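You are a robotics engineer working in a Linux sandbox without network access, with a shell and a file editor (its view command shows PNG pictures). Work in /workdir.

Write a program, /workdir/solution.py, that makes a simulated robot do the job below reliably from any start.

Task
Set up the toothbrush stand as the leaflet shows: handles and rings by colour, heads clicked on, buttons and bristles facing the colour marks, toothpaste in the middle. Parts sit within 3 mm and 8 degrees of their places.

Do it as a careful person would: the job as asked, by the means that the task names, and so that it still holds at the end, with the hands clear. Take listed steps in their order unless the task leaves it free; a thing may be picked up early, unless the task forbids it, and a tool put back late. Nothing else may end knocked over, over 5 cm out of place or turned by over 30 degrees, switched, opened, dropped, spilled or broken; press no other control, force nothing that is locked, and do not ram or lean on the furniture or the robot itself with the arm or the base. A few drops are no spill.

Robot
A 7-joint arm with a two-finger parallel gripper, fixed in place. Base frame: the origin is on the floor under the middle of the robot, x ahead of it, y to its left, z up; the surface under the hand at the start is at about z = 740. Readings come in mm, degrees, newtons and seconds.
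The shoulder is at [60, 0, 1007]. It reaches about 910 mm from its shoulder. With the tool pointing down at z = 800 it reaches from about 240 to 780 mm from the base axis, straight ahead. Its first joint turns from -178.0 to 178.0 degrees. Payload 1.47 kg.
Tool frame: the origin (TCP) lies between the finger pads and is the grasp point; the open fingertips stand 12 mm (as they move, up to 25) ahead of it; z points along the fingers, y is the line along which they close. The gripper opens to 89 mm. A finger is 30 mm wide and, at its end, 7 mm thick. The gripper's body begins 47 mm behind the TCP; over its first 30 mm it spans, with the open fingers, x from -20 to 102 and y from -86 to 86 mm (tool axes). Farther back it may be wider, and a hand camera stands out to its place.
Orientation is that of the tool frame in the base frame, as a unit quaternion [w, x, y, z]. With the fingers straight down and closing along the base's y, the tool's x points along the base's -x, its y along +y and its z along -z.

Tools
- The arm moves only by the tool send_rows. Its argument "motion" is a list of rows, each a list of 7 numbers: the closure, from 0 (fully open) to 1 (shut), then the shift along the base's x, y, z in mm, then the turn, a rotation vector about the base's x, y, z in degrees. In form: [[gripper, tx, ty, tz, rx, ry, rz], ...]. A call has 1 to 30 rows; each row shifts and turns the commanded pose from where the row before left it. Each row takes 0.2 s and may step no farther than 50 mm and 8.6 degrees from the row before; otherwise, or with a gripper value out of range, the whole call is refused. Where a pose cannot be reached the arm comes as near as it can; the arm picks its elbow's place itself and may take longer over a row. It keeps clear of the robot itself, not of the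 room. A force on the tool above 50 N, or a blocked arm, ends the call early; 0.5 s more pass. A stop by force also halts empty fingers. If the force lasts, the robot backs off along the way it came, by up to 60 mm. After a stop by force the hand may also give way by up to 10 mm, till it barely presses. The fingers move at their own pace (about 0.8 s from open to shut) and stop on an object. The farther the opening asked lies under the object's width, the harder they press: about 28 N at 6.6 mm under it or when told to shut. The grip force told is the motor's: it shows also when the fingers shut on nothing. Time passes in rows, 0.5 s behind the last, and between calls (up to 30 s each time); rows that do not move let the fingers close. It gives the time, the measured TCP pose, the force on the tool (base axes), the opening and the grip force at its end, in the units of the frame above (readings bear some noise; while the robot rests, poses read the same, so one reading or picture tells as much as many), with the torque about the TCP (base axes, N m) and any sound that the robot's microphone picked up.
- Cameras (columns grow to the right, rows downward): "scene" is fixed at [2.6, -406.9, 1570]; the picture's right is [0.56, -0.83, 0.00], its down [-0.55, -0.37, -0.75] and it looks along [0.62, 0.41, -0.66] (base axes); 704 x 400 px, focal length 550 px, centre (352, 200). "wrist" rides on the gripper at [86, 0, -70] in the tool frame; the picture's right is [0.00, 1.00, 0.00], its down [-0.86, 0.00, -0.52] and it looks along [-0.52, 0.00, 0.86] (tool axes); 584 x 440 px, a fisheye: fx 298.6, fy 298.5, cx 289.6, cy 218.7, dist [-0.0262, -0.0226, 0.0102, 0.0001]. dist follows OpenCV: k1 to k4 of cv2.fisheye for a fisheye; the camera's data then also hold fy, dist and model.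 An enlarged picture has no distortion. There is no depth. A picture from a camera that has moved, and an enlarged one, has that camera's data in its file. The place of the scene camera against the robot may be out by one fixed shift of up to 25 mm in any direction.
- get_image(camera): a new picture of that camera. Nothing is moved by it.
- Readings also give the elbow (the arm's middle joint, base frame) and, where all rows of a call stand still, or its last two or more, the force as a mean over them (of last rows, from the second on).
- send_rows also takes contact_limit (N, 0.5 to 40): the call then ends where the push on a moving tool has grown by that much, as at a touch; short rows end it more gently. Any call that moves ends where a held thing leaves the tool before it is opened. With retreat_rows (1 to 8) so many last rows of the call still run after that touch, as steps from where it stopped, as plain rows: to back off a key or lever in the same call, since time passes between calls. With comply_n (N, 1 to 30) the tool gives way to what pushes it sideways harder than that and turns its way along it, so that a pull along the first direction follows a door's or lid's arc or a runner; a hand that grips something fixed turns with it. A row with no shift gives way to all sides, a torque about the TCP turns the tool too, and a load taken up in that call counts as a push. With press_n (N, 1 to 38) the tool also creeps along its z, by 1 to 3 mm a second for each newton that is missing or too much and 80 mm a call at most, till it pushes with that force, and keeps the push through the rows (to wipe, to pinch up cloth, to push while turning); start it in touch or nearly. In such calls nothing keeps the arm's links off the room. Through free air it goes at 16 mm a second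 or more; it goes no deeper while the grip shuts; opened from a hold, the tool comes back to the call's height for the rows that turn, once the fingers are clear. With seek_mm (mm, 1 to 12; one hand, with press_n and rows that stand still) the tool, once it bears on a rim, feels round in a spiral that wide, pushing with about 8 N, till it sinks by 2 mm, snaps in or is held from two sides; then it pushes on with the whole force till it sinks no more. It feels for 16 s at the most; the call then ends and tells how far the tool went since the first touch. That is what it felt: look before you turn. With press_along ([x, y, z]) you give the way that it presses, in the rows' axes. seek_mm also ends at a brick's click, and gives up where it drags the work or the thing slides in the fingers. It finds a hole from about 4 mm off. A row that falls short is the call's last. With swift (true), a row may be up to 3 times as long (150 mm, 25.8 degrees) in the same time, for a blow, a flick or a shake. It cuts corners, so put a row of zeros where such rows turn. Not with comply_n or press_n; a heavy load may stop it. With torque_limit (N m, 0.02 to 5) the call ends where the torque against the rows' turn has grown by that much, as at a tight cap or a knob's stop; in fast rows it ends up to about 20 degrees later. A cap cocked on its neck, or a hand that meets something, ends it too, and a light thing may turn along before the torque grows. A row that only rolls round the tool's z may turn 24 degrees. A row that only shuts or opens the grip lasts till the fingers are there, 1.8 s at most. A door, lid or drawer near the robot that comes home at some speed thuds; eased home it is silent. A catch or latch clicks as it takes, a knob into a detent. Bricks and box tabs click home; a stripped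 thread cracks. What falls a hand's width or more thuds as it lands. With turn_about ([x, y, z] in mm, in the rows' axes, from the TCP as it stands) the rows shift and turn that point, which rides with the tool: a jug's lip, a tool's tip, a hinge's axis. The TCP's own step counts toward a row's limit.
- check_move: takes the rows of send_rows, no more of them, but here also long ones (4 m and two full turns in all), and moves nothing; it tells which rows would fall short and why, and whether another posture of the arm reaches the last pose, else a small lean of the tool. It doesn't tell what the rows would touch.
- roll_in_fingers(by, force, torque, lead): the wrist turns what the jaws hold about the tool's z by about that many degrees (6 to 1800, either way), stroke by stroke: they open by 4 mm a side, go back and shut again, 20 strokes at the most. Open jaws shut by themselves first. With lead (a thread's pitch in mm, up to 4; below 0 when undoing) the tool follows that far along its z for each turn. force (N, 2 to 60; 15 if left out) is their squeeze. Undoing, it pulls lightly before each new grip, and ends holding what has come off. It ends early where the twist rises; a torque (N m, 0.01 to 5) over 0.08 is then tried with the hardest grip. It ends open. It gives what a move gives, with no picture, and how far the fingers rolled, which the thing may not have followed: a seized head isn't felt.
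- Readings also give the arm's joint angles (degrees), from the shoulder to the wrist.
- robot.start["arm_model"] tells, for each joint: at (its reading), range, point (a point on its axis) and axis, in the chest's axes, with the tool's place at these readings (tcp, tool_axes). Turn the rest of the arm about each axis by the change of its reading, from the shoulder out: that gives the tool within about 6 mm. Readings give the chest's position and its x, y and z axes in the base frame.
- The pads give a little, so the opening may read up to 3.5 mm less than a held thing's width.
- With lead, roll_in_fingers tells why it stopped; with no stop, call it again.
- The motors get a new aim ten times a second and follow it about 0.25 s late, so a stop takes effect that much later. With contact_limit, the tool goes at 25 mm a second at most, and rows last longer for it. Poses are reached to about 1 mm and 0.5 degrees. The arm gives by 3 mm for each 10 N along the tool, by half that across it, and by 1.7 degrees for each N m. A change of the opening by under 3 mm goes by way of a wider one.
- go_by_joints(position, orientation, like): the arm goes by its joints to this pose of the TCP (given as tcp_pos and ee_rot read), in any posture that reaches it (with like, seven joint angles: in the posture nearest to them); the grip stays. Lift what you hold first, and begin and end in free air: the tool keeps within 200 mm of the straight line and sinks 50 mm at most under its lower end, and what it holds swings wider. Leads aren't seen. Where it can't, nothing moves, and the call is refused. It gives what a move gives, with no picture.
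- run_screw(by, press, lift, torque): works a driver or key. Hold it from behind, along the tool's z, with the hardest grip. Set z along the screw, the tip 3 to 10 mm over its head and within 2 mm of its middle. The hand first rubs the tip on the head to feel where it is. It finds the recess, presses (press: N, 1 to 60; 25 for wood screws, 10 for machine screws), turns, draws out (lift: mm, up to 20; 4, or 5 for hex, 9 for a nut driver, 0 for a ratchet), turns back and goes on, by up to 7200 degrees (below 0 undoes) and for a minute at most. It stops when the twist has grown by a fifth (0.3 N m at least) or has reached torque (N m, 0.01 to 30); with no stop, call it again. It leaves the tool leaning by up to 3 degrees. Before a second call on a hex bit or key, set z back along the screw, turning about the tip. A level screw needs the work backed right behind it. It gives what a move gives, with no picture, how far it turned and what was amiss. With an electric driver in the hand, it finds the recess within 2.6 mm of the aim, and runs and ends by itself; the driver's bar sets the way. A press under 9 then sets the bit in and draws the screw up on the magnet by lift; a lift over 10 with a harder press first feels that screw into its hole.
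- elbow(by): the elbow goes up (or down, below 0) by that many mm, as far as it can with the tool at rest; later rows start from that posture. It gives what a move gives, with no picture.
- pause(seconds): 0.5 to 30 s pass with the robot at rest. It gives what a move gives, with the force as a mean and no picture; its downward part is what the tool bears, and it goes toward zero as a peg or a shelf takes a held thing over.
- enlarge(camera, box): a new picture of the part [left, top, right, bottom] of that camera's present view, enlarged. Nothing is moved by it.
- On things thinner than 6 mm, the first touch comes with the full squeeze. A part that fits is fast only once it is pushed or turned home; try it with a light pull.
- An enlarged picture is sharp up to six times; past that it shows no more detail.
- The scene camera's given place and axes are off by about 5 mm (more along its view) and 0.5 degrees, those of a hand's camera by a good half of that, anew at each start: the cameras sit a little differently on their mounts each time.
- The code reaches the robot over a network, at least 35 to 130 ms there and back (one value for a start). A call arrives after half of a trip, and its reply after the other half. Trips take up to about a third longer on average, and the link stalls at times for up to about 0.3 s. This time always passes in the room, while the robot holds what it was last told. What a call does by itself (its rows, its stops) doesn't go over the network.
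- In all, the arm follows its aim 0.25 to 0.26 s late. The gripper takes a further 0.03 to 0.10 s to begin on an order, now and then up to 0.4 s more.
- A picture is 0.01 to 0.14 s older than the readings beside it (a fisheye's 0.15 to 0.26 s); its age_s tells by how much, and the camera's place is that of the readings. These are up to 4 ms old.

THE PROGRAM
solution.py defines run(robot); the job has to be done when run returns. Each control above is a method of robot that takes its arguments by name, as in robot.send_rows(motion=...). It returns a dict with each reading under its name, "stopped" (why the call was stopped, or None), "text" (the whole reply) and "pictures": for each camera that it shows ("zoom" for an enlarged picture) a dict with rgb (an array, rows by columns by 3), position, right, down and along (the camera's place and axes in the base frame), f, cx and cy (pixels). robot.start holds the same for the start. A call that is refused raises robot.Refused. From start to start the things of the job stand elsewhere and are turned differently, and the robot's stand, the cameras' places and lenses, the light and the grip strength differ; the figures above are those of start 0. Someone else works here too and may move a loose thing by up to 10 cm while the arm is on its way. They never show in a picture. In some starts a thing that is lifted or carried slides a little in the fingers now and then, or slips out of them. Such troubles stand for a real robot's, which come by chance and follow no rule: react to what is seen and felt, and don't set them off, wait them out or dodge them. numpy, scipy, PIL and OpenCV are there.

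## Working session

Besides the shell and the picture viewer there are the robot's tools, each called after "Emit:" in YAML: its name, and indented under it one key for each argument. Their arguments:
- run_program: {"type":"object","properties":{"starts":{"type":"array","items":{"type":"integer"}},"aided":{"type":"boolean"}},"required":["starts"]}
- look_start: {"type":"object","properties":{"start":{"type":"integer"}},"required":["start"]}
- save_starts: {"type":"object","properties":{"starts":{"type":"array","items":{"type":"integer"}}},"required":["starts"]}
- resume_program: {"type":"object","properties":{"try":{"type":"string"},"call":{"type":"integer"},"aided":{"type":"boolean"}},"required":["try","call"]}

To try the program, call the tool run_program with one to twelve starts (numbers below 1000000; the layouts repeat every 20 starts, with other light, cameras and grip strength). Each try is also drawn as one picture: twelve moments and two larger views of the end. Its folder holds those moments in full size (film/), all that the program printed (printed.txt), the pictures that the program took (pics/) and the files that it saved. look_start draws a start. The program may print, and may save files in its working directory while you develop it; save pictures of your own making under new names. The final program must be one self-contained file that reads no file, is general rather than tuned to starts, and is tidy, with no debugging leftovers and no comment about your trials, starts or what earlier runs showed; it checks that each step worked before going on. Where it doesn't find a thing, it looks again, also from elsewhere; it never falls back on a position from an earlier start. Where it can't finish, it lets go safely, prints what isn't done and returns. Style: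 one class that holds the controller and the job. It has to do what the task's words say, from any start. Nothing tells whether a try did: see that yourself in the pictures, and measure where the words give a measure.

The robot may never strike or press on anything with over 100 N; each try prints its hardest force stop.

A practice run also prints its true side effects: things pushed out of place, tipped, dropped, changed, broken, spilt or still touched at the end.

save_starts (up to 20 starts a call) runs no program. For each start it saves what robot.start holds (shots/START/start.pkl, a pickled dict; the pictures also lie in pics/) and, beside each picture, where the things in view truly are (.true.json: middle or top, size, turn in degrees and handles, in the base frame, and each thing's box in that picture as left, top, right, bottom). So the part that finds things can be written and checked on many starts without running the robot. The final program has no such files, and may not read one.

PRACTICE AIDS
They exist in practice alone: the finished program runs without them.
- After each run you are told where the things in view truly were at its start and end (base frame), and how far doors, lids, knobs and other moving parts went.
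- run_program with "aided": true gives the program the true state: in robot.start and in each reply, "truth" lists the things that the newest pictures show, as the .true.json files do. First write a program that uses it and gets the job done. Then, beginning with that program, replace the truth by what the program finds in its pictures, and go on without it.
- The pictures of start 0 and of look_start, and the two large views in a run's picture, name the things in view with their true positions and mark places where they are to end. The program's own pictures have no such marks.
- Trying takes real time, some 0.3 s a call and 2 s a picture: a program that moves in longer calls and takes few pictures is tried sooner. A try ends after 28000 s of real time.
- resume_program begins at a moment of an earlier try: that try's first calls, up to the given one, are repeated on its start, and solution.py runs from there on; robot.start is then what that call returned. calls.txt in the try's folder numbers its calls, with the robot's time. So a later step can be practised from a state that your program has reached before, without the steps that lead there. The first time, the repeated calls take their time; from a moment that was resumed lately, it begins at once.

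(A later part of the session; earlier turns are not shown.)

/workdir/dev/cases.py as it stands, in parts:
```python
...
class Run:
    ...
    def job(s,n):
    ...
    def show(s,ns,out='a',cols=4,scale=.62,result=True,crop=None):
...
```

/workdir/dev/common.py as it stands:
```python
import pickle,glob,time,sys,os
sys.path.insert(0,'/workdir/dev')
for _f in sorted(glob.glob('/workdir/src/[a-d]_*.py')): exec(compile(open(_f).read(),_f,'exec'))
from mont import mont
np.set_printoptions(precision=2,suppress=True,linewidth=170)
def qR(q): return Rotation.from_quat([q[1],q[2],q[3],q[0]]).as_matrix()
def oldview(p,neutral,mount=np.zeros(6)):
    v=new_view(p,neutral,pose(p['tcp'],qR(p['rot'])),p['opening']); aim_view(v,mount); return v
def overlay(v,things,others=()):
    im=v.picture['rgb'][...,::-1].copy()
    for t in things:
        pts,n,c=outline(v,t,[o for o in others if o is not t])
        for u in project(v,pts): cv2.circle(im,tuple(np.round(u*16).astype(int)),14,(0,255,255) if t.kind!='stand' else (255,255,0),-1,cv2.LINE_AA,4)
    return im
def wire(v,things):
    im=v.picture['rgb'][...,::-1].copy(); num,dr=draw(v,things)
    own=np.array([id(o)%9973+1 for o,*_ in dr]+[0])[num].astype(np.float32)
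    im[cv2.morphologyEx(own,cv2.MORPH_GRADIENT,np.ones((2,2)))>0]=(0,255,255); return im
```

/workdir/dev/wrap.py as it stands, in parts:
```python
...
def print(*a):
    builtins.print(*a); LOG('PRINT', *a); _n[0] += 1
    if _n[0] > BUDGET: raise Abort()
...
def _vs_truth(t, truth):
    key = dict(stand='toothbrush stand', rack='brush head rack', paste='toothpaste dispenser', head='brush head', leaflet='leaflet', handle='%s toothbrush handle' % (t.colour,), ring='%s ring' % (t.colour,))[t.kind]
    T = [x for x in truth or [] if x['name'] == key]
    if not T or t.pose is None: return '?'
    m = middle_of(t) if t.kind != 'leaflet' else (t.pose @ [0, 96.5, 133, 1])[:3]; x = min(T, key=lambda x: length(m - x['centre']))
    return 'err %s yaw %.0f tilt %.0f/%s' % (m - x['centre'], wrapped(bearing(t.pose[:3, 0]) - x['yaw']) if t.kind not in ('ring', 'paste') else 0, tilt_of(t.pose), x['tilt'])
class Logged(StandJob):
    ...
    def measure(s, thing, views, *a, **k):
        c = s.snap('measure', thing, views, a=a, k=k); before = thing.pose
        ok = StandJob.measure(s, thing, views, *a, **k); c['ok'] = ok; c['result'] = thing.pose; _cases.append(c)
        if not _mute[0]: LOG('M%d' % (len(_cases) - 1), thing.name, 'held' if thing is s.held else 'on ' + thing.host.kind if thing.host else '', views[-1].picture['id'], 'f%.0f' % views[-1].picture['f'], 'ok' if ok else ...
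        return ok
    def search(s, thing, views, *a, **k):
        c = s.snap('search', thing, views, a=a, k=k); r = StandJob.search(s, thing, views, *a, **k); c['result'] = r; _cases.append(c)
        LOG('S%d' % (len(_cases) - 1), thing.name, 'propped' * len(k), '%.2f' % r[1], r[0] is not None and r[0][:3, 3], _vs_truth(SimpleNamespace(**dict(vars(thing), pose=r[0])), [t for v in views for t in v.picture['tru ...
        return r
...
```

View /workdir/runs/018_start36/film.png

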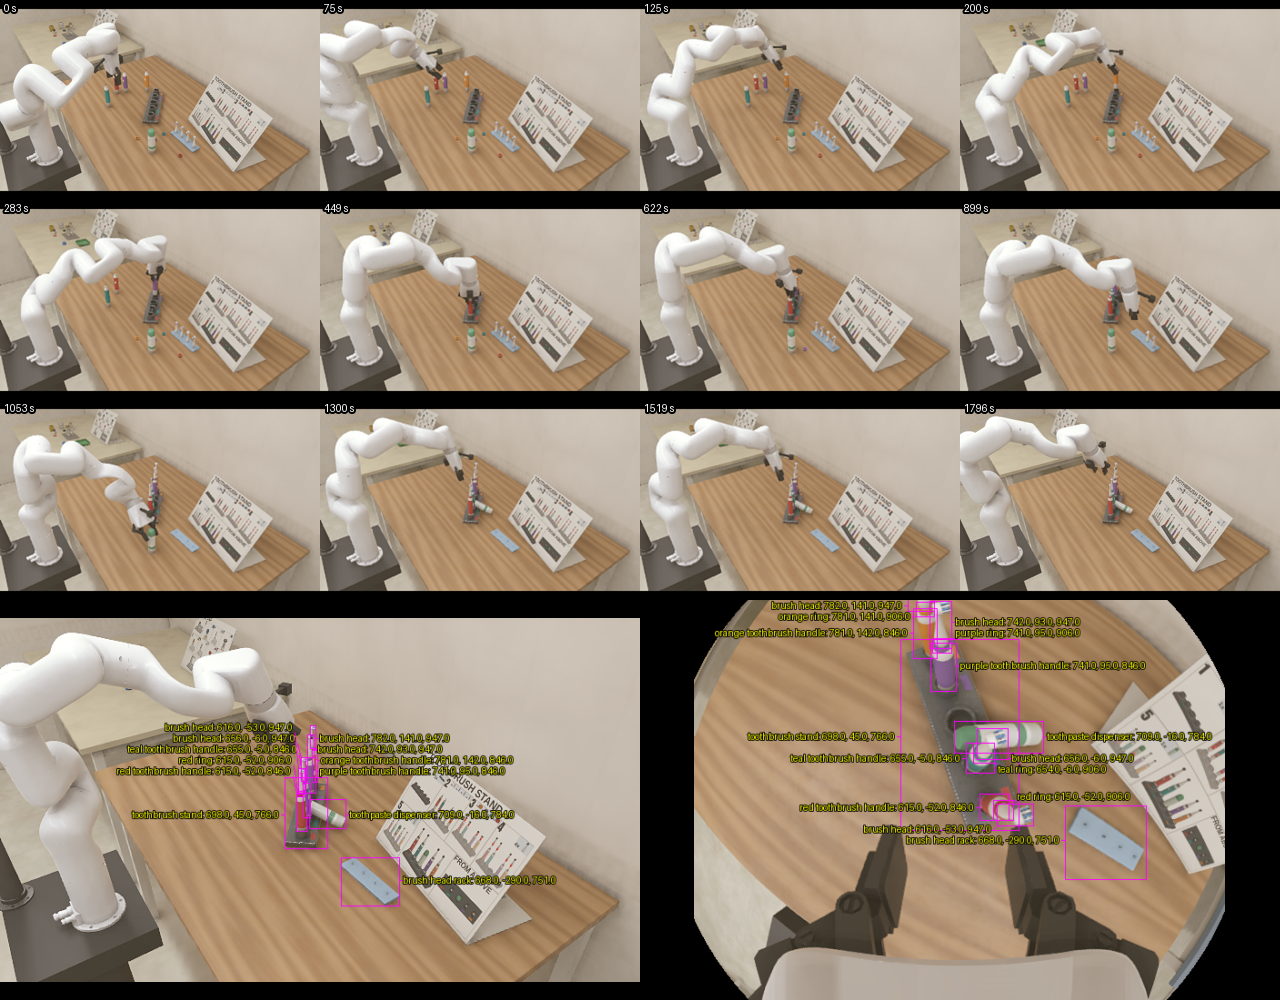

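```bash
cd /workdir; awk '/PLAN paste/{f=1} f' runs/018_start36/log.txt | cut -c1-135 | sed 's/ q \[.*\]//' | head -75; tail -1 runs/018_start36/log.txt
```

```text
PLAN paste to stand lean 45 cost 1.6 [697.7  44.8 762. ]
   .567 send_rows1 t1033 r1698  [380.2, -287.8, 989.2] F [-0.4, -0.9, 0.0] op 49.8 
   .568 send_rows8 t1036 r1700  [385.2, -248.5, 959.0] F [0.6, 0.4, -1.2] op 49.8 
   .569 elbow0 t1037 r1701  [385.3, -248.5, 959.1] F [0.6, -0.1, -0.4] op 49.8 
   .570 send_rows8 t1039 r1703  [398.5, -231.9, 952.7] F [-0.7, 1.1, -0.3] op 49.8 
   .571 elbow0 t1040 r1704  [398.4, -231.9, 952.7] F [-1.0, 0.0, 0.3] op 49.8 
   .572 send_rows8 t1042 r1707  [435.6, -216.2, 967.6] F [-0.2, 0.3, -0.5] op 49.8 
   .573 elbow0 t1044 r1708  [435.8, -215.7, 967.7] F [0.4, 0.0, 0.5] op 49.8 
   .574 send_rows11 t1046 r1711  [479.1, -192.5, 907.9] F [1.1, 0.1, 0.2] op 49.8 
   .575 elbow0 t1048 r1712  [479.1, -192.5, 908.1] F [-0.7, -0.1, -0.5] op 49.8 
M217 paste  P111 f1115 ok q 0.61 0.52 moved [-1.  -0.2  0. ] [0. 0. 0.]  err [-0.3  0.3 -0. ] yaw 0 tilt 0/0
   .577 send_rows1 t1049 r1715  [478.5, -195.9, 904.4] F [-0.8, 0.8, 0.1] op 49.8 
   .578 send_rows15 t1053 r1719 5 [485.6, -249.1, 852.1] F [0.7, 1.1, 0.4] op 49.8 
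   .579 send_rows2 t1054 r1720  [486.4, -249.3, 852.1] F [0.4, -0.5, -1.0] op 49.8 
   .580 send_rows1 t1055 r1722  [486.3, -249.3, 852.1] F [0.3, 0.0, -0.2] op 36.1 
   .581 send_rows3 t1056 r1724  [485.6, -249.2, 867.0] F [-0.9, -0.1, -1.2] op 36.1 
   .582 send_rows9 t1065 r1744  [534.8, -61.7, 944.3] F [0.2, -0.5, -1.4] op 35.6 
   .583 elbow0 t1066 r1745  [534.5, -62.2, 944.2] F [0.5, -0.9, -2.4] op 35.6 
   .584 send_rows14 t1069 r1751  [691.8, 50.5, 914.6] F [0.2, -0.6, -1.8] op 35.6 
   .585 elbow0 t1071 r1753  [691.8, 50.5, 915.1] F [-0.1, 0.8, -1.9] op 35.6 
H219 paste ['0.38', '0.39', '0.38', '0.38', '0.35'] was err [0.3 0.  0.3] yaw 0 tilt 0/0 now err [-0.2 -0.3 -4.5] yaw 0 tilt 1/0
   .587 send_rows3 t1074 r1761 4 [691.1, 50.9, 908.3] F [-0.8, -0.7, -1.4] op 35.6 
   .588 send_rows2 t1075 r1763  [691.5, 52.0, 909.3] F [-0.4, 1.3, -1.2] op 35.6 
   .589 send_rows2 t1076 r1764  [691.8, 51.0, 908.3] F [0.1, 0.0, -2.0] op 35.6 
H225 paste ['0.40', '0.40', '0.38', '0.35', '0.29'] was err [-0.5 -0.1 -4.3] yaw 0 tilt 0/0 now err [-1.1  0.3 -5.1] yaw 0 tilt 2/0
   .591 send_rows3 t1079 r1773 4 [691.8, 51.2, 908.9] F [-0.1, 0.0, -2.1] op 35.6 
   .592 send_rows23 t1082 r1776 4 [692.0, 51.2, 896.1] F [-0.8, -0.4, -1.3] op 35.6 stopped in row 8: t
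   .593 send_rows7 t1084 r1781  [692.4, 51.0, 920.1] F [0.3, -0.1, -0.7] op 35.6 
H231 paste ['0.39', '0.39', '0.37', '0.35', '0.29'] was err [-1.5 -0.4 -5.1] yaw 0 tilt 0/1 now err [-1.9 -0.1 -5.4] yaw 0 tilt 1/1
   .595 send_rows4 t1087 r1789 4 [691.9, 51.5, 909.9] F [-0.5, 0.4, -2.1] op 35.6 
H237 paste ['0.39', '0.39', '0.38', '0.33', '0.29'] was err [-1.1  0.2 -5.6] yaw 0 tilt 0/2 now err [-1.9  0.7 -5.5] yaw 0 tilt 1/2
   .597 send_rows3 t1090 r1796 4 [691.9, 51.0, 910.0] F [0.8, -0.6, -2.4] op 35.6 
   .598 send_rows2 t1091 r1798  [692.2, 51.0, 909.7] F [0.6, 0.2, -1.2] op 35.6 
   .599 send_rows2 t1092 r1799  [692.2, 51.0, 909.7] F [-0.3, -0.4, -1.0] op 35.6 
   .600 send_rows2 t1093 r1801  [691.2, 51.6, 909.2] F [0.0, 0.9, -0.9] op 35.6 
   .601 send_rows2 t1094 r1802  [692.8, 51.6, 909.0] F [-0.5, -1.0, -1.5] op 35.6 
   .602 send_rows2 t1095 r1804  [691.3, 51.1, 908.9] F [-0.4, -0.5, -1.1] op 35.6 
   .603 send_rows2 t1096 r1806  [691.4, 51.1, 909.1] F [0.2, -0.3, -1.5] op 35.6 
   .604 send_rows23 t1099 r1811 4 [692.1, 50.4, 897.3] F [0.5, 0.2, -0.2] op 35.6 stopped in row 9: the
   .605 send_rows7 t1101 r1815  [691.4, 50.0, 920.9] F [-0.8, 0.3, -2.6] op 35.6 
H243 paste ['0.40', '0.39', '0.30', '0.28', '0.28'] was err [-2.   0.7 -5.4] yaw 0 tilt 0/2 now err [-2.6  1.6 -5.6] yaw 0 tilt 2/2
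   .607 send_rows4 t1104 r1824 4 [691.6, 49.4, 909.4] F [-0.5, -0.7, -2.1] op 35.6 
H249 paste ['0.30', '0.30', '0.28', '0.26', '0.20'] was err [-2.4  1.1 -5.8] yaw 0 tilt 0/4 now err [-7.2  5.1 -4.8] yaw 0 tilt 6/4
   .609 send_rows9 t1109 r1834 4 [691.6, 49.6, 908.0] F [-0.8, 0.0, -1.8] op 35.6 
   .610 send_rows2 t1110 r1836  [691.7, 49.5, 907.9] F [-0.2, 1.1, -2.3] op 35.6 
   .611 send_rows2 t1111 r1838  [692.6, 48.8, 908.3] F [-0.3, -0.2, -1.6] op 35.6 
   .612 send_rows2 t1112 r1840  [692.7, 48.5, 907.4] F [-0.2, 0.1, -1.5] op 35.6 
H255 paste ['0.34', '0.34', '0.32', '0.29', '0.27'] was err [-7.3  5.2 -6.3] yaw 0 tilt 0/10 now err [-9.7  8.  -5.9] yaw 0 tilt 4/10
   .614 send_rows6 t1116 r1849 4 [693.5, 47.9, 906.4] F [0.0, 0.6, -1.4] op 35.6 
   .615 send_rows23 t1118 r1855 4 [694.4, 48.3, 895.6] F [-1.1, 0.1, 0.3] op 35.6 stopped in row 9: the
   .616 send_rows7 t1120 r1860  [694.7, 48.0, 917.6] F [-0.1, -0.6, -1.1] op 35.6 
H261 paste ['0.36', '0.36', '0.35', '0.31', '0.26'] was err [-9.   8.1 -6.3] yaw 0 tilt 0/14 now err [-6.4  5.5 -5.7] yaw 0 tilt 4/14
   .618 send_rows6 t1124 r1869 4 [695.0, 50.8, 907.1] F [0.5, -0.3, -1.4] op 35.6 
   .619 send_rows2 t1125 r1871  [693.6, 51.6, 906.4] F [0.5, 0.1, -0.9] op 35.6 
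H267 paste ['0.32', '0.31', '0.30', '0.29', '0.27'] was err [-6.6  5.2 -5.5] yaw 0 tilt 0/10 now err [-7.5  7.1 -5.8] yaw 0 tilt 2/10
   .621 send_rows4 t1128 r1879 4 [692.7, 51.5, 907.0] F [0.2, -1.1, -1.0] op 35.6 
   .622 send_rows2 t1129 r1880  [692.8, 51.4, 906.6] F [-0.9, -0.7, -0.9] op 35.6 
   .623 send_rows2 t1130 r1882  [693.9, 50.7, 907.1] F [-0.8, -0.1, -1.4] op 35.6 
   .624 send_rows2 t1131 r1883  [693.7, 51.4, 907.2] F [0.1, 0.1, -0.8] op 35.6 
H273 paste ['0.36', '0.35', '0.34', '0.28', '0.22'] was err [-7.4  7.4 -5.7] yaw 0 tilt 0/12 now err [-6.3  6.  -5.5] yaw 0 tilt 2/12
   .626 send_rows4 t1134 r1891 4 [694.6, 51.7, 906.8] F [-1.0, 0.0, -2.0] op 35.6 
   .627 send_rows2 t1135 r1893  [694.4, 51.9, 907.5] F [0.1, -0.1, -2.0] op 35.6 
   .628 send_rows2 t1136 r1895  [693.8, 51.2, 906.6] F [0.2, -0.2, -2.7] op 35.6 
   .629 send_rows23 t1139 r1900 4 [693.9, 51.4, 896.4] F [-0.1, 0.1, -0.6] op 35.6 stopped in row 8: th
   .630 send_rows7 t1141 r1904  [693.5, 51.2, 918.3] F [-0.2, 0.0, -1.8] op 35.6 
H279 paste ['0.34', '0.33', '0.32', '0.28', '0.30'] was err [-6.7  6.1 -4.7] yaw 0 tilt 0/10 now err [-7.4  7.6 -5. ] yaw 0 tilt 2/10
   .632 send_rows4 t1144 r1912 4 [690.1, 48.7, 908.1] F [0.2, -0.8, -2.2] op 35.6 
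   .633 send_rows2 t1145 r1914  [690.5, 48.8, 907.4] F [-0.6, -0.3, -1.1] op 35.6 
   .634 send_rows2 t1146 r1916  [690.4, 48.4, 907.0] F [-0.6, -0.3, -1.5] op 35.6 
   .635 send_rows2 t1147 r1918  [691.0, 49.4, 906.7] F [0.3, 0.2, -1.5] op 35.6 
H285 paste ['0.34', '0.33', '0.27', '0.27', '0.26'] was err [-6.9  7.6 -5.4] yaw 0 tilt 0/12 now err [-8.9 10.3 -5.4] yaw 0 tilt 3/12
   .637 send_rows5 t1150 r1926 4 [692.4, 49.3, 906.8] F [0.9, 0.9, -1.7] op 35.6 
   .638 send_rows2 t1152 r1928  [691.2, 49.1, 907.0] F [-0.8, 0.3, -1.3] op 35.6 
   .639 send_rows2 t1153 r1930  [691.2, 48.9, 906.6] F [0.2, 0.8, -1.4] op 35.6 
   .640 send_rows2 t1154 r1932  [691.8, 48.9, 906.0] F [-0.4, 0.5, -1.6] op 35.6 
END real 2901 cpu 401 calls 932 pics 223 clock 1796
```

```bash
cd /workdir; export OMP_NUM_THREADS=1; python - <<'EOF'
exec(open('/workdir/dev/cases.py').read())
R=Run('018_start36'); R.show([219,220,231,249,261,291],cols=3,scale=.8)
EOF
```

```text
(no output)
```

View /workdir/view/a.png

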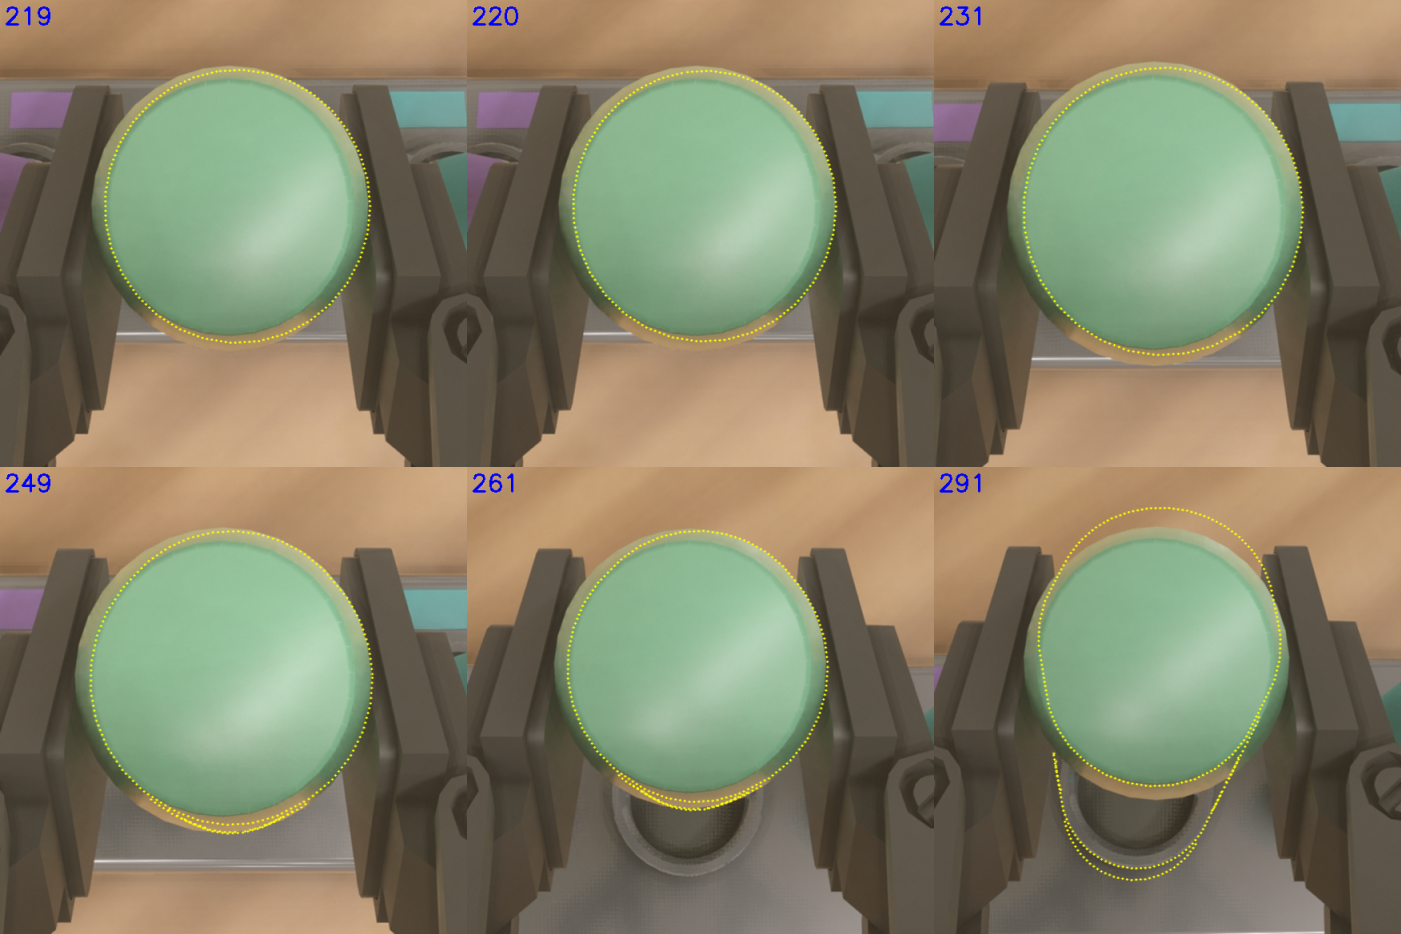

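```bash
cd /workdir; cat > /tmp/h2.py <<'EOF'
import glob,re,numpy as np,collections
np.set_printoptions(precision=1,suppress=True,linewidth=200)
D=collections.defaultdict(list)
for d in sorted(glob.glob('/workdir/runs/01[5-9]_*')+glob.glob('/workdir/runs/02*')):
    k=0
    for l in open(d+'/log.txt'):
        if l.startswith('PLAN'): k=0; lean=l
        m=re.match(r"H(\d+) (.*?) (\[.*?\]) was err \[(.*?)\] yaw (\S+) tilt (\S+)/(\S+) now err \[(.*?)\] yaw (\S+) tilt (\S+)/(\S+)",l)
        if m:
            k+=1
            D[m[2].split()[-1],min(k,3)].append((d[-11:],m[1],np.array(m[4].split(),float),float(m[5]),float(m[7]),np.array(m[8].split(),float),float(m[9]),float(m[10]),float(m[11]),m[3]))
for k in sorted(D):
    v=D[k]; w=np.array([x[2] for x in v]); n=np.array([x[5] for x in v]); P=lambda a:np.percentile(np.abs(a),[50,90,100])
    print(k,len(v),'was xy',P(np.hypot(*w[:,:2].T)),'z',P(w[:,2]),'truetilt',P([x[4] for x in v]),'yaw',P([x[3] for x in v]),'| now xy',P(np.hypot(*n[:,:2].T)),'z',P(n[:,2]),'dtilt',P([x[7]-x[8] for x in v]),'yaw',P([x[6] for x in v]))
for kind in ('paste','handle','ring','head'):
  for x in D[kind,1]:
    if kind=='paste' or np.abs(x[2]).max()>1.6 or np.abs(x[5]).max()>1.6 or x[4]>2: print(kind,*x)
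EOF
python /tmp/h2.py
```

```text
('handle', 1) 61 was xy [1.  2.  4.4] z [0.6 1.9 3.3] truetilt [ 1.  1. 92.] yaw [ 1.  2. 57.] | now xy [1.  1.8 2.2] z [0.6 1.5 2.6] dtilt [0. 1. 2.] yaw [ 1.  5. 56.]
('handle', 2) 53 was xy [0.9 1.8 2.4] z [ 0.6  1.4 40.1] truetilt [0. 1. 2.] yaw [ 1.  2. 10.] | now xy [1.1 2.1 2.7] z [ 0.4  1.3 22.3] dtilt [0. 1. 2.] yaw [ 1.  2. 10.]
('handle', 3) 9 was xy [2.5 2.8 2.9] z [ 1.2  7.7 22.7] truetilt [2.  2.2 3. ] yaw [1.  3.2 8. ] | now xy [2.4 2.7 2.8] z [1.3 4.4 4.5] dtilt [2.  2.2 3. ] yaw [1.  2.6 9. ]
('head', 1) 54 was xy [0.8 1.7 3.4] z [0.9 2.1 2.9] truetilt [1. 1. 6.] yaw [ 1.  8. 23.] | now xy [0.7 1.2 3.4] z [1.6 2.4 3.1] dtilt [0. 1. 6.] yaw [ 0.5  2.  23. ]
('head', 2) 46 was xy [0.7 1.3 4.3] z [1.6 2.7 6. ] truetilt [1. 1. 6.] yaw [ 1.  2. 23.] | now xy [0.8 1.4 4.3] z [1.6 2.6 3.8] dtilt [1. 1. 6.] yaw [ 0.  1. 23.]
('head', 3) 11 was xy [1.5 3.5 4.1] z [1.9 2.7 2.8] truetilt [3. 6. 6.] yaw [ 0. 23. 23.] | now xy [1.2 3.5 4.1] z [2.  2.2 2.5] dtilt [3. 6. 6.] yaw [ 0. 23. 23.]
('paste', 1) 9 was xy [0.4 0.8 1.1] z [0.4 1.1 1.6] truetilt [0. 1. 1.] yaw [0. 0. 0.] | now xy [1.  1.6 1.8] z [1.6 5.4 9.1] dtilt [1.  1.2 2. ] yaw [0. 0. 0.]
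('paste', 2) 9 was xy [1.  1.7 1.8] z [1.9 5.2 8.7] truetilt [0.  2.2 3. ] yaw [0. 0. 0.] | now xy [1.1 1.8 1.9] z [ 1.6  7.5 10.3] dtilt [1. 2. 2.] yaw [0. 0. 0.]
('paste', 3) 15 was xy [ 2.6 11.5 13.2] z [ 5.6  6.5 10.2] truetilt [ 4.  13.2 15. ] yaw [0. 0. 0.] | now xy [ 8.4 13.2 16.8] z [ 5.5  7.5 10.3] dtilt [ 2.   9.6 10. ] yaw [0. 0. 0.]
('ring', 1) 48 was xy [0.7 1.4 1.9] z [0.4 1.6 2.2] truetilt [  0.   1. 180.] yaw [0. 0. 0.] | now xy [0.9 1.3 1.7] z [0.4 1.5 2.8] dtilt [  0.   1. 180.] yaw [0. 0. 0.]
('ring', 2) 44 was xy [0.9 1.5 1.9] z [0.6 1.5 2.5] truetilt [  0.   1. 180.] yaw [0. 0. 0.] | now xy [1.  1.6 1.7] z [0.8 1.8 2.7] dtilt [  0.   1. 180.] yaw [0. 0. 0.]
('ring', 3) 2 was xy [0.6 0.7 0.7] z [1.4 1.6 1.7] truetilt [0.5 0.9 1. ] yaw [0. 0. 0.] | now xy [0.6 0.7 0.8] z [1.5 1.7 1.7] dtilt [0.5 0.9 1. ] yaw [0. 0. 0.]
paste 015_start10 236 [ 0.3 -0.3  0.5] 0.0 1.0 [ 0.4 -0.1 -3.3] 0.0 0.0 1.0 ['0.41', '0.41', '0.42', '0.39', '0.38']
paste /015_start4 419 [ 0.   1.1 -1.6] 0.0 0.0 [ 0.8  0.9 -1.6] 0.0 0.0 0.0 ['0.76']
paste /015_start6 221 [ 0.5 -0.  -1. ] 0.0 0.0 [ 1.5 -0.3 -1. ] 0.0 0.0 0.0 ['0.76']
paste /015_start7 232 [0.4 0.1 0.1] 0.0 1.0 [ 0.8  0.1 -0.4] 0.0 1.0 1.0 ['0.80']
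paste /015_start8 225 [ 0.  -0.4 -0. ] 0.0 0.0 [ 0.2 -0.1 -0.4] 0.0 0.0 0.0 ['0.76']
paste /015_start9 220 [-0.5  0.5 -0.8] 0.0 1.0 [-0.5  0.9 -9.1] 0.0 0.0 1.0 ['0.46', '0.47', '0.47', '0.46', '0.46']
paste 016_start12 266 [-0.5  0.5 -0.4] 0.0 1.0 [-0.8  1.6 -2.7] 0.0 3.0 1.0 ['0.37', '0.39', '0.38', '0.37', '0.35']
paste 016_start15 215 [ 0.1 -0.2  0. ] 0.0 0.0 [ 0.5  1.  -1.5] 0.0 1.0 0.0 ['0.40', '0.40', '0.41', '0.41', '0.40']
paste 018_start36 219 [0.3 0.  0.3] 0.0 0.0 [-0.2 -0.3 -4.5] 0.0 1.0 0.0 ['0.38', '0.39', '0.38', '0.38', '0.35']
handle 015_start10 67 [ 0.2 -0.1  0.2] -0.0 0.0 [ 0.3  2.1 -0.4] 1.0 2.0 0.0 ['0.81', '0.86', '0.85', '0.82', '0.77']
handle /015_start4 27 [ 1.  -0.7 -1.9] 1.0 1.0 [ 0.7 -0.4 -1.4] 2.0 0.0 1.0 ['0.58']
handle /015_start4 47 [ 1.3 -0.5 -2.1] -1.0 0.0 [ 1.1 -0.5 -1.6] -0.0 0.0 0.0 ['0.57']
handle /015_start4 61 [-0.2 -0.5 -2.8] 1.0 1.0 [ 0.3 -0.4 -2.3] 1.0 0.0 1.0 ['0.58']
handle /015_start4 71 [ 0.1 -0.4 -2.7] -0.0 0.0 [ 0.5 -0.3 -2.1] 0.0 0.0 0.0 ['0.58']
handle /015_start8 27 [-0.8 -1.  -0.6] -1.0 0.0 [ 0.1 -0.3 -1.8] -1.0 0.0 0.0 ['0.58']
handle /015_start8 37 [-1.2 -0.8 -0.8] -0.0 1.0 [-0.6 -0.5 -1.7] -1.0 1.0 1.0 ['0.60']
handle 016_start11 33 [ 0.8  0.5 -0.3] -1.0 1.0 [ 1.8 -0.7 -0.7] -0.0 1.0 1.0 ['0.61']
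handle 016_start11 43 [ 0.8 -0.2 -1.3] -1.0 0.0 [ 1.8 -0.3 -0.8] 0.0 0.0 0.0 ['0.64']
handle 016_start11 53 [0.9 0.1 0.1] 0.0 0.0 [ 2.1 -0.4  0. ] 0.0 1.0 0.0 ['0.62']
handle 016_start11 68 [ 0.2 -4.4 -1.9] -57.0 1.0 [ 0.3 -1.2 -0.6] -56.0 1.0 1.0 ['0.90', '0.89']
handle 016_start11 77 [ 1.5  0.3 -0.1] 0.0 1.0 [1.8 0.  0.3] -0.0 1.0 1.0 ['0.59']
handle 016_start12 27 [1.8 0.1 0.7] 1.0 0.0 [0.5 0.1 0.9] 0.0 1.0 0.0 ['0.63', '0.63', '0.62', '0.36', '0.43']
handle 016_start12 71 [-1.6  1.8  1.9] -1.0 1.0 [-0.6  1.2  0.3] 0.0 0.0 1.0 ['0.88']
handle 016_start13 55 [0.2 2.6 2.2] 0.0 2.0 [ 1.2 -1.9 -0.5] 1.0 2.0 2.0 ['0.60', '0.56', '0.40', '0.38', '0.35']
handle 016_start14 49 [ 2.1 -0.3 -0.3] -2.0 0.0 [1.9 0.4 0.2] -0.0 0.0 0.0 ['0.59']
handle 016_start14 73 [0.1 1.2 1.1] 7.0 0.0 [ 1.3  1.2 -2.6] 7.0 1.0 0.0 ['0.75', '0.77', '0.78', '0.76', '0.48']
handle /016_start4 75 [1.  1.9 1.2] -3.0 92.0 [0.4 1.6 0.4] -1.0 91.0 92.0 ['0.86']
handle /016_start4 83 [ 0.6 -1.9  3.3] -2.0 1.0 [ 0.7 -1.   0.9] -9.0 0.0 1.0 ['0.84', '0.84', '0.84', '0.84', '0.00']
handle 018_start36 56 [ 1.7 -1.7  0.5] -0.0 0.0 [ 1.5 -1.1  0.9] 0.0 0.0 0.0 ['0.62']
ring /015_start4 81 [-0.1  0.5 -2.2] 0.0 1.0 [ 0.4  0.7 -2.8] 0.0 0.0 1.0 ['0.57']
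ring /015_start4 95 [ 1.8  0.3 -1.9] 0.0 0.0 [ 1.3  0.2 -1.9] 0.0 0.0 0.0 ['0.55']
ring /015_start4 108 [-0.2 -0.1 -1.8] 0.0 0.0 [ 0.6  0.5 -2.1] 0.0 0.0 0.0 ['0.29', '0.30']
ring /015_start4 123 [-0.7  0.7 -1.9] 0.0 0.0 [ 0.2  1.  -2.2] 0.0 0.0 0.0 ['0.60']
ring /015_start6 67 [1.8 0.5 0. ] 0.0 0.0 [ 1.2 -0.3 -0.1] 0.0 1.0 0.0 ['0.77']
ring 016_start12 143 [ 0.3 -0.1 -0.5] 0.0 180.0 [-0.2  0.  -0.7] 0.0 0.0 180.0 ['0.73']
ring 016_start12 173 [-0.7 -0.  -0. ] 0.0 180.0 [-1.2  0.3 -0.3] 0.0 0.0 180.0 ['0.54', '0.53']
ring /016_start4 129 [ 0.3 -0.8  1.7] 0.0 0.0 [ 1.1 -0.2  1.2] 0.0 1.0 0.0 ['0.34', '0.33']
head /015_start4 144 [ 0.3 -0.4 -1.9] 1.0 0.0 [ 0.3  0.2 -2.5] 0.0 1.0 0.0 ['0.51', '0.51', '0.32', '0.34']
head /015_start4 196 [ 1.1 -0.5 -1.8] 1.0 0.0 [ 0.7 -0.4 -2.1] 0.0 1.0 0.0 ['0.51', '0.52', '0.00', '0.28']
head /015_start4 215 [ 0.4 -0.4 -2.6] 1.0 1.0 [ 0.4  0.6 -2.8] -1.0 1.0 1.0 ['0.50', '0.47', '0.30', '0.29']
head /015_start4 234 [-0.   0.2 -1.5] -4.0 0.0 [ 0.3 -0.1 -3.1] -2.0 1.0 0.0 ['0.50', '0.50', '0.49', '0.28']
head /015_start6 139 [-0.   1.7 -1.3] -1.0 1.0 [ 0.3 -0.  -1.3] 1.0 1.0 1.0 ['0.46', '0.46', '0.27', '0.26']
head /015_start6 177 [ 0.1  1.7 -0.6] 0.0 2.0 [ 0.8 -0.6 -1.5] 2.0 2.0 2.0 ['0.40', '0.42', '0.00', '0.00']
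head /015_start6 202 [ 0.2 -0.3 -1.6] 0.0 0.0 [-0.3 -0.5 -1.9] -0.0 1.0 0.0 ['0.42', '0.43', '0.42', '0.00']
head /015_start7 141 [ 0.2  1.5 -1.5] -0.0 2.0 [-0.1  0.4 -1.9] 1.0 1.0 2.0 ['0.44', '0.44', '0.00', '0.00']
head /015_start7 165 [-0.1  1.4 -2.2] 1.0 2.0 [-0.3  0.5 -2.5] 1.0 1.0 2.0 ['0.46', '0.45', '0.29', '0.27']
head /015_start8 157 [-0.6 -0.4 -2.4] 1.0 1.0 [-0.7  0.6 -2.1] -1.0 1.0 1.0 ['0.50', '0.51', '0.00', '0.00']
head /015_start8 176 [-0.2 -0.2 -1.8] 1.0 1.0 [-0.3  0.6 -2.1] -0.0 2.0 1.0 ['0.53', '0.52', '0.00', '0.00']
head /015_start9 164 [-0.8 -0.3 -1.2] -2.0 1.0 [-0.6  0.1 -1.7] -0.0 0.0 1.0 ['0.55', '0.54', '0.51', '0.00']
head /015_start9 194 [ 0.8 -0.2 -2. ] -1.0 1.0 [-0.3 -0.5 -2.6] -1.0 1.0 1.0 ['0.62']
head /015_start9 207 [ 0.5  0.2 -1.9] -3.0 1.0 [ 0.6  0.6 -2.2] 0.0 1.0 1.0 ['0.57']
head 016_start11 152 [-1.3 -1.4 -2.1] 8.0 3.0 [ 0.6  0.1 -1.8] 1.0 3.0 3.0 ['0.79', '0.78', '0.77', '0.71', '0.79']
head 016_start11 185 [-0.9 -0.9 -1. ] 11.0 0.0 [ 0.6 -0.2 -2.3] 0.0 0.0 0.0 ['0.78', '0.78']
head 016_start11 211 [2.1 0.4 0.3] 1.0 0.0 [ 0.9 -0.3 -0.9] 0.0 1.0 0.0 ['0.47', '0.00', '0.00', '0.00', '0.47']
head 016_start12 196 [-0.3  1.7  0.4] 5.0 1.0 [-1.  -1.1 -1.9] -0.0 1.0 1.0 ['0.63', '0.65', '0.27', '0.28', '0.66']
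head 016_start12 206 [ 1.2 -0.5  0.4] -4.0 1.0 [ 0.3  0.  -2. ] 0.0 1.0 1.0 ['0.75', '0.74']
head 016_start12 221 [ 0.1  0.4 -0.9] 13.0 1.0 [-0.  -0.2 -2.3] 0.0 1.0 1.0 ['0.76', '0.77']
head 016_start12 236 [-0.8  0.2 -0.4] 1.0 1.0 [-0.3 -0.5 -1.8] 0.0 1.0 1.0 ['0.77', '0.78']
head 016_start12 251 [-1.1  1.  -0.2] 1.0 1.0 [-0.4  1.1 -2.5] 0.0 0.0 1.0 ['0.64', '0.65']
head 016_start13 157 [ 0.5  3.4 -2.3] 23.0 6.0 [ 0.5  3.4 -2.3] 23.0 0.0 6.0 ['0.00', '0.00', '0.00', '0.00', '0.00']
head 016_start13 231 [ 0.2  0.3 -2.9] 1.0 0.0 [ 0.1 -0.5 -1. ] 0.0 0.0 0.0 ['0.48', '0.00', '0.00', '0.00', '0.49']
head 016_start13 259 [ 1.8 -0.3 -0.2] 2.0 1.0 [ 0.1  0.3 -1.1] -1.0 1.0 1.0 ['0.43', '0.00', '0.00', '0.00', '0.44']
head 016_start15 170 [-1.3  0.1 -1. ] -8.0 1.0 [-0.8  0.1 -1.9] 0.0 1.0 1.0 ['0.78', '0.78']
head 016_start15 185 [-0.5 -0.9 -0.8] 7.0 0.0 [-0.5 -0.7 -1.8] -1.0 1.0 0.0 ['0.78', '0.78']
head 016_start15 200 [-0.4 -0.9 -1.1] 6.0 1.0 [-0.2 -1.  -1.7] -1.0 1.0 1.0 ['0.78', '0.78']
head /016_start4 193 [-0.4 -0.5 -1.2] -2.0 1.0 [ 0.5  0.3 -2.3] -0.0 1.0 1.0 ['0.80', '0.80']
head 018_start36 147 [ 1.7  1.2 -0.9] 0.0 0.0 [ 0.9  0.4 -0.6] 1.0 1.0 0.0 ['0.43', '0.42', '0.00', '0.00', '0.43']
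head 018_start36 204 [ 0.6 -0.2 -1.5] -0.0 0.0 [ 0.8 -0.2 -1.7] -1.0 1.0 0.0 ['0.55', '0.55']
```

```bash
cd /workdir; grep -H '^M' runs/01[5-8]*/log.txt | grep -E 'tilt [0-9]+/([4-9][0-9]|1[0-3][0-9])$' | grep -v 018_start36 | sed 's/runs.//; s/.log.txt//; s/moved.*err/err/' | cut -c1-130 | head -70; grep -c slipped runs/01[4-8]*/log.txt | tr '\n' ' '; grep -c DROP runs/016*/log.txt | tr '\n' ' '
```

```text
015_start4:M161 orange handle on stand P92 f1336 FAIL q 0.02 -0.75 err [ 26.9 -20.8  68.8] yaw 3 tilt 0/91
015_start4:M162 head on handle P92 f1336 FAIL q 0.00 -0.82 err [  -9.3 -115.9  168.9] yaw 4 tilt 2/90
015_start4:M164 orange handle on stand P93 f954 FAIL q 0.00 -0.77 err [ 26.9 -20.8  68.8] yaw 3 tilt 0/91
015_start4:M168 orange handle on stand P95 f953 FAIL q 0.03 -0.71 err [ 26.9 -20.9  68.8] yaw 3 tilt 0/91
015_start4:M171 orange handle  P98 f1027 ok q 0.42 0.39 err [ 12.5  17.1 -22.5] yaw -177 tilt 91/91
015_start4:M173 orange handle  P99 f896 FAIL q 0.21 0.35 err [ 12.5  17.1 -22.5] yaw -177 tilt 91/91
015_start4:M177 orange handle  P112 f733 ok q 0.76 0.59 err [ 0.7 -0.2  2.1] yaw -0 tilt 93/91
015_start4:M179 orange handle  P113 f918 ok q 0.81 0.72 err [ 0.6 -0.4  2.6] yaw -0 tilt 93/91
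015_start4:M181 orange handle  P114 f1369 ok q 0.94 0.64 err [0.3 0.4 2.6] yaw -0 tilt 92/91
015_start4:M182 head on handle P114 f1369 ok q 0.85 0.59 err [0.9 0.9 0.5] yaw -1 tilt 92/90
015_start4:M184 orange handle  P115 f1199 ok q 0.86 0.76 err [0.9 0.5 1.4] yaw -0 tilt 92/91
015_start4:M185 head on handle P115 f1199 ok q 0.82 0.65 err [1.  1.  0.1] yaw -1 tilt 91/90
015_start4:M187 orange handle  P116 f1385 ok q 0.83 0.77 err [1.  0.6 0.2] yaw 0 tilt 91/91
015_start4:M188 head on handle P116 f1385 ok q 0.80 0.70 err [0.8 0.8 0.1] yaw -0 tilt 90/90
015_start4:M190 head on handle P118 f1197 ok q 0.69 0.46 err [ 1.2 -0.  -0.3] yaw -0 tilt 91/90
015_start4:M268 head  P159 f1507 ok q 0.06 0.52 err [ -13.8 -153.4  -31.5] yaw 11 tilt 90/91
015_start4:M270 head  P160 f1605 ok q 0.05 0.57 err [ -15.1 -144.2  -31.5] yaw 24 tilt 90/91
015_start4:M272 head  P161 f1512 ok q 0.07 0.51 err [ -15.6 -143.1  -31.5] yaw 25 tilt 90/91
015_start4:M274 head  P162 f1527 FAIL q 0.05 0.36 err [ -15.6 -143.1  -31.5] yaw 25 tilt 90/91
015_start4:M294 head  P186 f1505 FAIL q 0.00 0.00 err [ 188.7 -281.2  -27.2] yaw 160 tilt 88/91
015_start4:M297 head  P187 f1682 ok q 0.01 0.52 err [-132.1  615.5  -31.4] yaw -100 tilt 90/91
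015_start4:M299 head  P188 f1509 ok q 0.01 0.55 err [-132.5  615.6  -31.4] yaw -95 tilt 90/91
015_start4:M301 head  P189 f1496 FAIL q 0.02 0.44 err [-132.5  615.6  -31.4] yaw -95 tilt 90/91
015_start4:M304 head  P190 f1613 FAIL q 0.19 0.33 err [-185.3  596.6  -30.6] yaw 92 tilt 88/91
015_start4:M307 head  P193 f1585 FAIL q 0.23 0.24 err [-184.3  599.1  -30.3] yaw -85 tilt 88/91
015_start4:M324 head  P212 f1571 FAIL q 0.23 0.35 err [ -14.1 -149.5  -29.6] yaw -141 tilt 89/91
015_start4:M328 head  P213 f1530 ok q 0.31 0.32 err [ 14.7 -35.7 -31.5] yaw 15 tilt 90/91
015_start4:M330 head  P214 f1528 ok q 0.30 0.39 err [ 15.2 -21.5 -31.1] yaw 15 tilt 90/91
015_start4:M332 head  P215 f1549 FAIL q 0.13 0.27 err [ 15.2 -21.5 -31.1] yaw 15 tilt 90/91
015_start4:M335 head  P232 f1527 ok q 0.28 0.42 err [ 185.8 -254.3  -28.8] yaw -173 tilt 90/91
015_start4:M337 head  P233 f1496 ok q 0.00 0.54 err [ 196.4 -250.5  -28.8] yaw -174 tilt 90/91
015_start4:M339 head  P234 f1579 FAIL q 0.06 0.29 err [ 196.4 -250.5  -28.8] yaw -174 tilt 90/91
015_start4:M342 head  P235 f1607 ok q 0.29 0.23 err [ 224.1 -283.9  -31.2] yaw 9 tilt 90/91
015_start4:M344 head  P236 f1510 ok q 0.29 0.27 err [ 224.1 -284.1  -31.3] yaw 9 tilt 88/91
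015_start4:M346 head  P237 f1678 ok q 0.27 0.33 err [ 224.2 -283.   -31.4] yaw 9 tilt 88/91
015_start4:M348 head  P238 f1674 FAIL q 0.25 0.30 err [ 224.2 -283.   -31.4] yaw 9 tilt 88/91
015_start4:M351 head  P239 f1512 ok q 0.03 0.46 err [-91.9 627.  -31.2] yaw -147 tilt 90/91
015_start4:M353 head  P240 f1583 FAIL q 0.02 0.40 err [-91.9 627.  -31.2] yaw -147 tilt 90/91
015_start4:M356 head  P241 f1503 ok q 0.34 0.43 err [ 139.2 -241.9  -29.8] yaw 100 tilt 89/91
015_start4:M358 head  P242 f1560 ok q 0.34 0.44 err [ 141.1 -240.2  -31.5] yaw 104 tilt 90/91
015_start4:M360 head  P243 f1613 ok q 0.04 0.56 err [ 149.4 -264.   -31.4] yaw 121 tilt 90/91
015_start4:M362 head  P244 f1539 ok q 0.04 0.55 err [ 155.8 -265.2  -31.5] yaw 124 tilt 90/91
015_start4:M365 head  P247 f1503 ok q 0.57 0.52 err [  9.1   3.3 -31.5] yaw -180 tilt 89/91
015_start4:M367 head  P248 f1672 ok q 0.49 0.29 err [  8.7   1.1 -27.9] yaw 0 tilt 90/91
015_start4:M369 head  P249 f1627 ok q 0.36 0.27 err [  8.6   1.2 -27.8] yaw 0 tilt 90/91
015_start4:M371 head  P250 f1623 FAIL q 0.28 0.20 err [  8.6   1.2 -27.8] yaw 0 tilt 90/91
015_start4:M389 head  P269 f1496 FAIL q 0.22 0.26 err [  -8.2 -145.9  -29.2] yaw -169 tilt 88/91
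015_start4:M392 head  P286 f1525 ok q 0.40 0.43 err [ 137.4 -245.5  -30.7] yaw -89 tilt 90/91
015_start4:M394 head  P287 f1566 ok q 0.38 0.42 err [ 143.5 -245.3  -30.8] yaw -89 tilt 90/91
015_start4:M396 head  P288 f1635 ok q 0.17 0.58 err [ 140.2 -249.7  -31.5] yaw -92 tilt 90/91
015_start4:M398 head  P289 f1493 ok q 0.16 0.58 err [ 133.2 -249.5  -31.5] yaw -92 tilt 90/91
015_start4:M401 head  P290 f1674 ok q 0.02 0.52 err [-154.2  614.1  -31.4] yaw -112 tilt 90/91
015_start4:M403 head  P291 f1648 FAIL q 0.02 0.41 err [-154.2  614.1  -31.4] yaw -112 tilt 90/91
015_start4:M406 head  P292 f1523 FAIL q 0.24 0.43 err [-139.6  597.   -27.3] yaw 97 tilt 88/91
015_start4:M409 head  P293 f1521 ok q 0.42 0.34 err [ 149.1 -264.4  -29.2] yaw -171 tilt 90/91
015_start4:M411 head  P294 f1518 ok q 0.39 0.37 err [ 156.  -263.2  -29.2] yaw -166 tilt 90/91
015_start4:M413 head  P295 f1523 FAIL q 0.04 0.27 err [ 156.  -263.2  -29.2] yaw -166 tilt 90/91
015_start4:M427 orange handle  P303 f819 ok q 0.34 0.28 err [ 2.5 13.4  4.5] yaw 178 tilt 87/91
015_start4:M429 orange handle  P304 f1073 ok q 0.28 0.53 err [0.6 3.1 2.1] yaw 3 tilt 83/91
015_start4:M431 orange handle  P305 f1826 ok q 0.89 0.53 err [0.2 0.7 1.4] yaw -2 tilt 93/91
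015_start4:M432 orange ring on handle P305 f1826 ok q 0.75 0.39 err [ 0.7  1.4 -1. ] yaw 0 tilt 93/91
015_start4:M434 orange handle  P306 f1646 ok q 0.77 0.69 err [ 1.2 -0.9 -1.3] yaw -1 tilt 92/91
015_start4:M435 orange ring on handle P306 f1646 ok q 0.54 0.48 err [ 1.5  1.3 -2.9] yaw 0 tilt 92/91
015_start4:M461 orange handle  P316 f947 ok q 0.88 0.63 err [ 1.   0.8 -4.5] yaw -0 tilt 91/91
015_start4:M463 orange handle  P317 f1148 ok q 0.75 0.66 err [ 0.9  0.8 -1.3] yaw 0 tilt 90/91
015_start4:M465 orange handle  P319 f717 ok q 0.85 0.64 err [0.7 0.7 1. ] yaw -1 tilt 92/91
016_start11:M62 orange handle  P46 f989 ok q 0.94 0.69 err [ 1.8 -1.3 -5.9] yaw -5 tilt 86/86
016_start11:M64 orange handle  P47 f988 ok q 0.89 0.77 err [ 0.7 -0.6 -1.8] yaw -4 tilt 86/86
016_start11:M66 orange handle  P49 f469 ok q 0.90 0.72 err [-0.9  0.1 -5.5] yaw -4 tilt 87/86
016_start11:M262 head  P146 f1467 ok q 0.85 0.58 err [ 1.2 -0.3 -0.5] yaw 174 tilt 90/90
runs/014_start0/log.txt:0 runs/014_start1/log.txt:0 runs/014_start2/log.txt:0 runs/014_start3/log.txt:0 runs/014_start4/log.txt:2 runs/014_start5/log.txt:0 runs/015_start10/log.txt:0 runs/015_start4/log.txt:1 runs/015_start6/log.txt:0 runs/015_start7/log.txt:0 runs/015_start8/log.txt:1 runs/015_start9/log.txt:0 runs/016_start11/log.txt:3 runs/016_start12/log.txt:6 runs/016_start13/log.txt:3 runs/016_start14/log.txt:1 runs/016_start15/log.txt:2 runs/016_start4/log.txt:2 runs/018_start36/log.txt:0 runs/016_start11/log.txt:3 runs/016_start12/log.txt:3 runs/016_start13/log.txt:3 runs/016_start14/log.txt:1 runs/016_start15/log.txt:3 runs/016_start4/log.txt:1 
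```

```bash
cd /workdir; export OMP_NUM_THREADS=1 OPENBLAS_NUM_THREADS=1; cat > dev/t10.py <<'EOF'
exec(open('/workdir/dev/cases.py').read())
for d,ns in (('018_start36',(310,312,325,338)),('015_start4',(171,173,365,367,369,330,427,429))):
    R=Run(d)
    for n in ns:
        j,t,V,c=R.job(n); t0=time.time(); T=V[-1].picture['truth']
        g,sc=j.search(t,V,propped=True)
        if g is None: print(d,n,'none'); continue
        t.pose=g; e0=_vs_truth(t,T); s=j.measure(t,V,roam=1)
        print(d,n,t.name,len(V),'old %.2f'%c['ok'],'search %.2f'%sc,e0,'-> %.2f %.2f'%t.quality,_vs_truth(t,T),'%.0fs'%(time.time()-t0),flush=True)
EOF
timeout 500 python dev/t10.py
```

```text
018_start36 310 paste 1 old 0.44 search 0.67 err [-11.53  11.26  13.23] yaw 0 tilt 124/67 -> 0.55 0.63 err [-12.89  10.38  12.35] yaw 0 tilt 124/67 3s
018_start36 312 paste 2 old 0.37 search 0.82 err [ 1.68  3.15 -6.03] yaw 0 tilt 70/67 -> 0.75 0.78 err [-0.9   2.58 -1.59] yaw 0 tilt 68/67 4s
018_start36 325 paste 2 old 0.32 search 0.74 err [-2.   -0.    2.52] yaw 0 tilt 73/67 -> 0.75 0.74 err [-2.07  1.86  1.15] yaw 0 tilt 67/67 4s
018_start36 338 paste 2 old 0.30 search 0.81 err [ 0.19  2.05 -2.71] yaw 0 tilt 72/67 -> 0.72 0.77 err [-1.24  2.24 -0.53] yaw 0 tilt 68/67 4s
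015_start4 171 orange handle 1 old 0.43 search 0.73 err [-2.72 -5.64  8.35] yaw 9 tilt 92/91 -> 0.74 0.64 err [ 1.62  0.83 -1.49] yaw -0 tilt 92/91 4s
015_start4 173 orange handle 2 old 0.00 search 0.75 err [-3.47 -6.35 13.7 ] yaw 31 tilt 97/91 -> 0.72 0.71 err [ 1.61  0.91 -0.65] yaw 0 tilt 92/91 6s
015_start4 365 head 1 old 0.58 search 0.60 err [  5.12 -13.6  -17.63] yaw 179 tilt 95/91 -> 0.40 0.32 err [  5.12 -13.6  -17.63] yaw 179 tilt 95/91 3s
015_start4 367 none
015_start4 369 head 3 old 0.37 search 0.61 err [ 1.43 -7.5  -7.61] yaw 179 tilt 78/91 -> 0.59 0.55 err [ 0.14 -1.76 -4.46] yaw -179 tilt 83/91 6s
015_start4 330 none
015_start4 427 orange handle 1 old 0.35 search 0.74 err [ 0.52 -1.48 19.71] yaw 180 tilt 106/91 -> 0.70 0.61 err [ 1.18 -2.06  8.28] yaw -2 tilt 94/91 5s
015_start4 429 orange handle 2 old 0.29 search 0.73 err [-0.2  -2.73  7.1 ] yaw 28 tilt 98/91 -> 0.43 0.72 err [ 1.35  0.77 -0.61] yaw -1 tilt 93/91 6s
```

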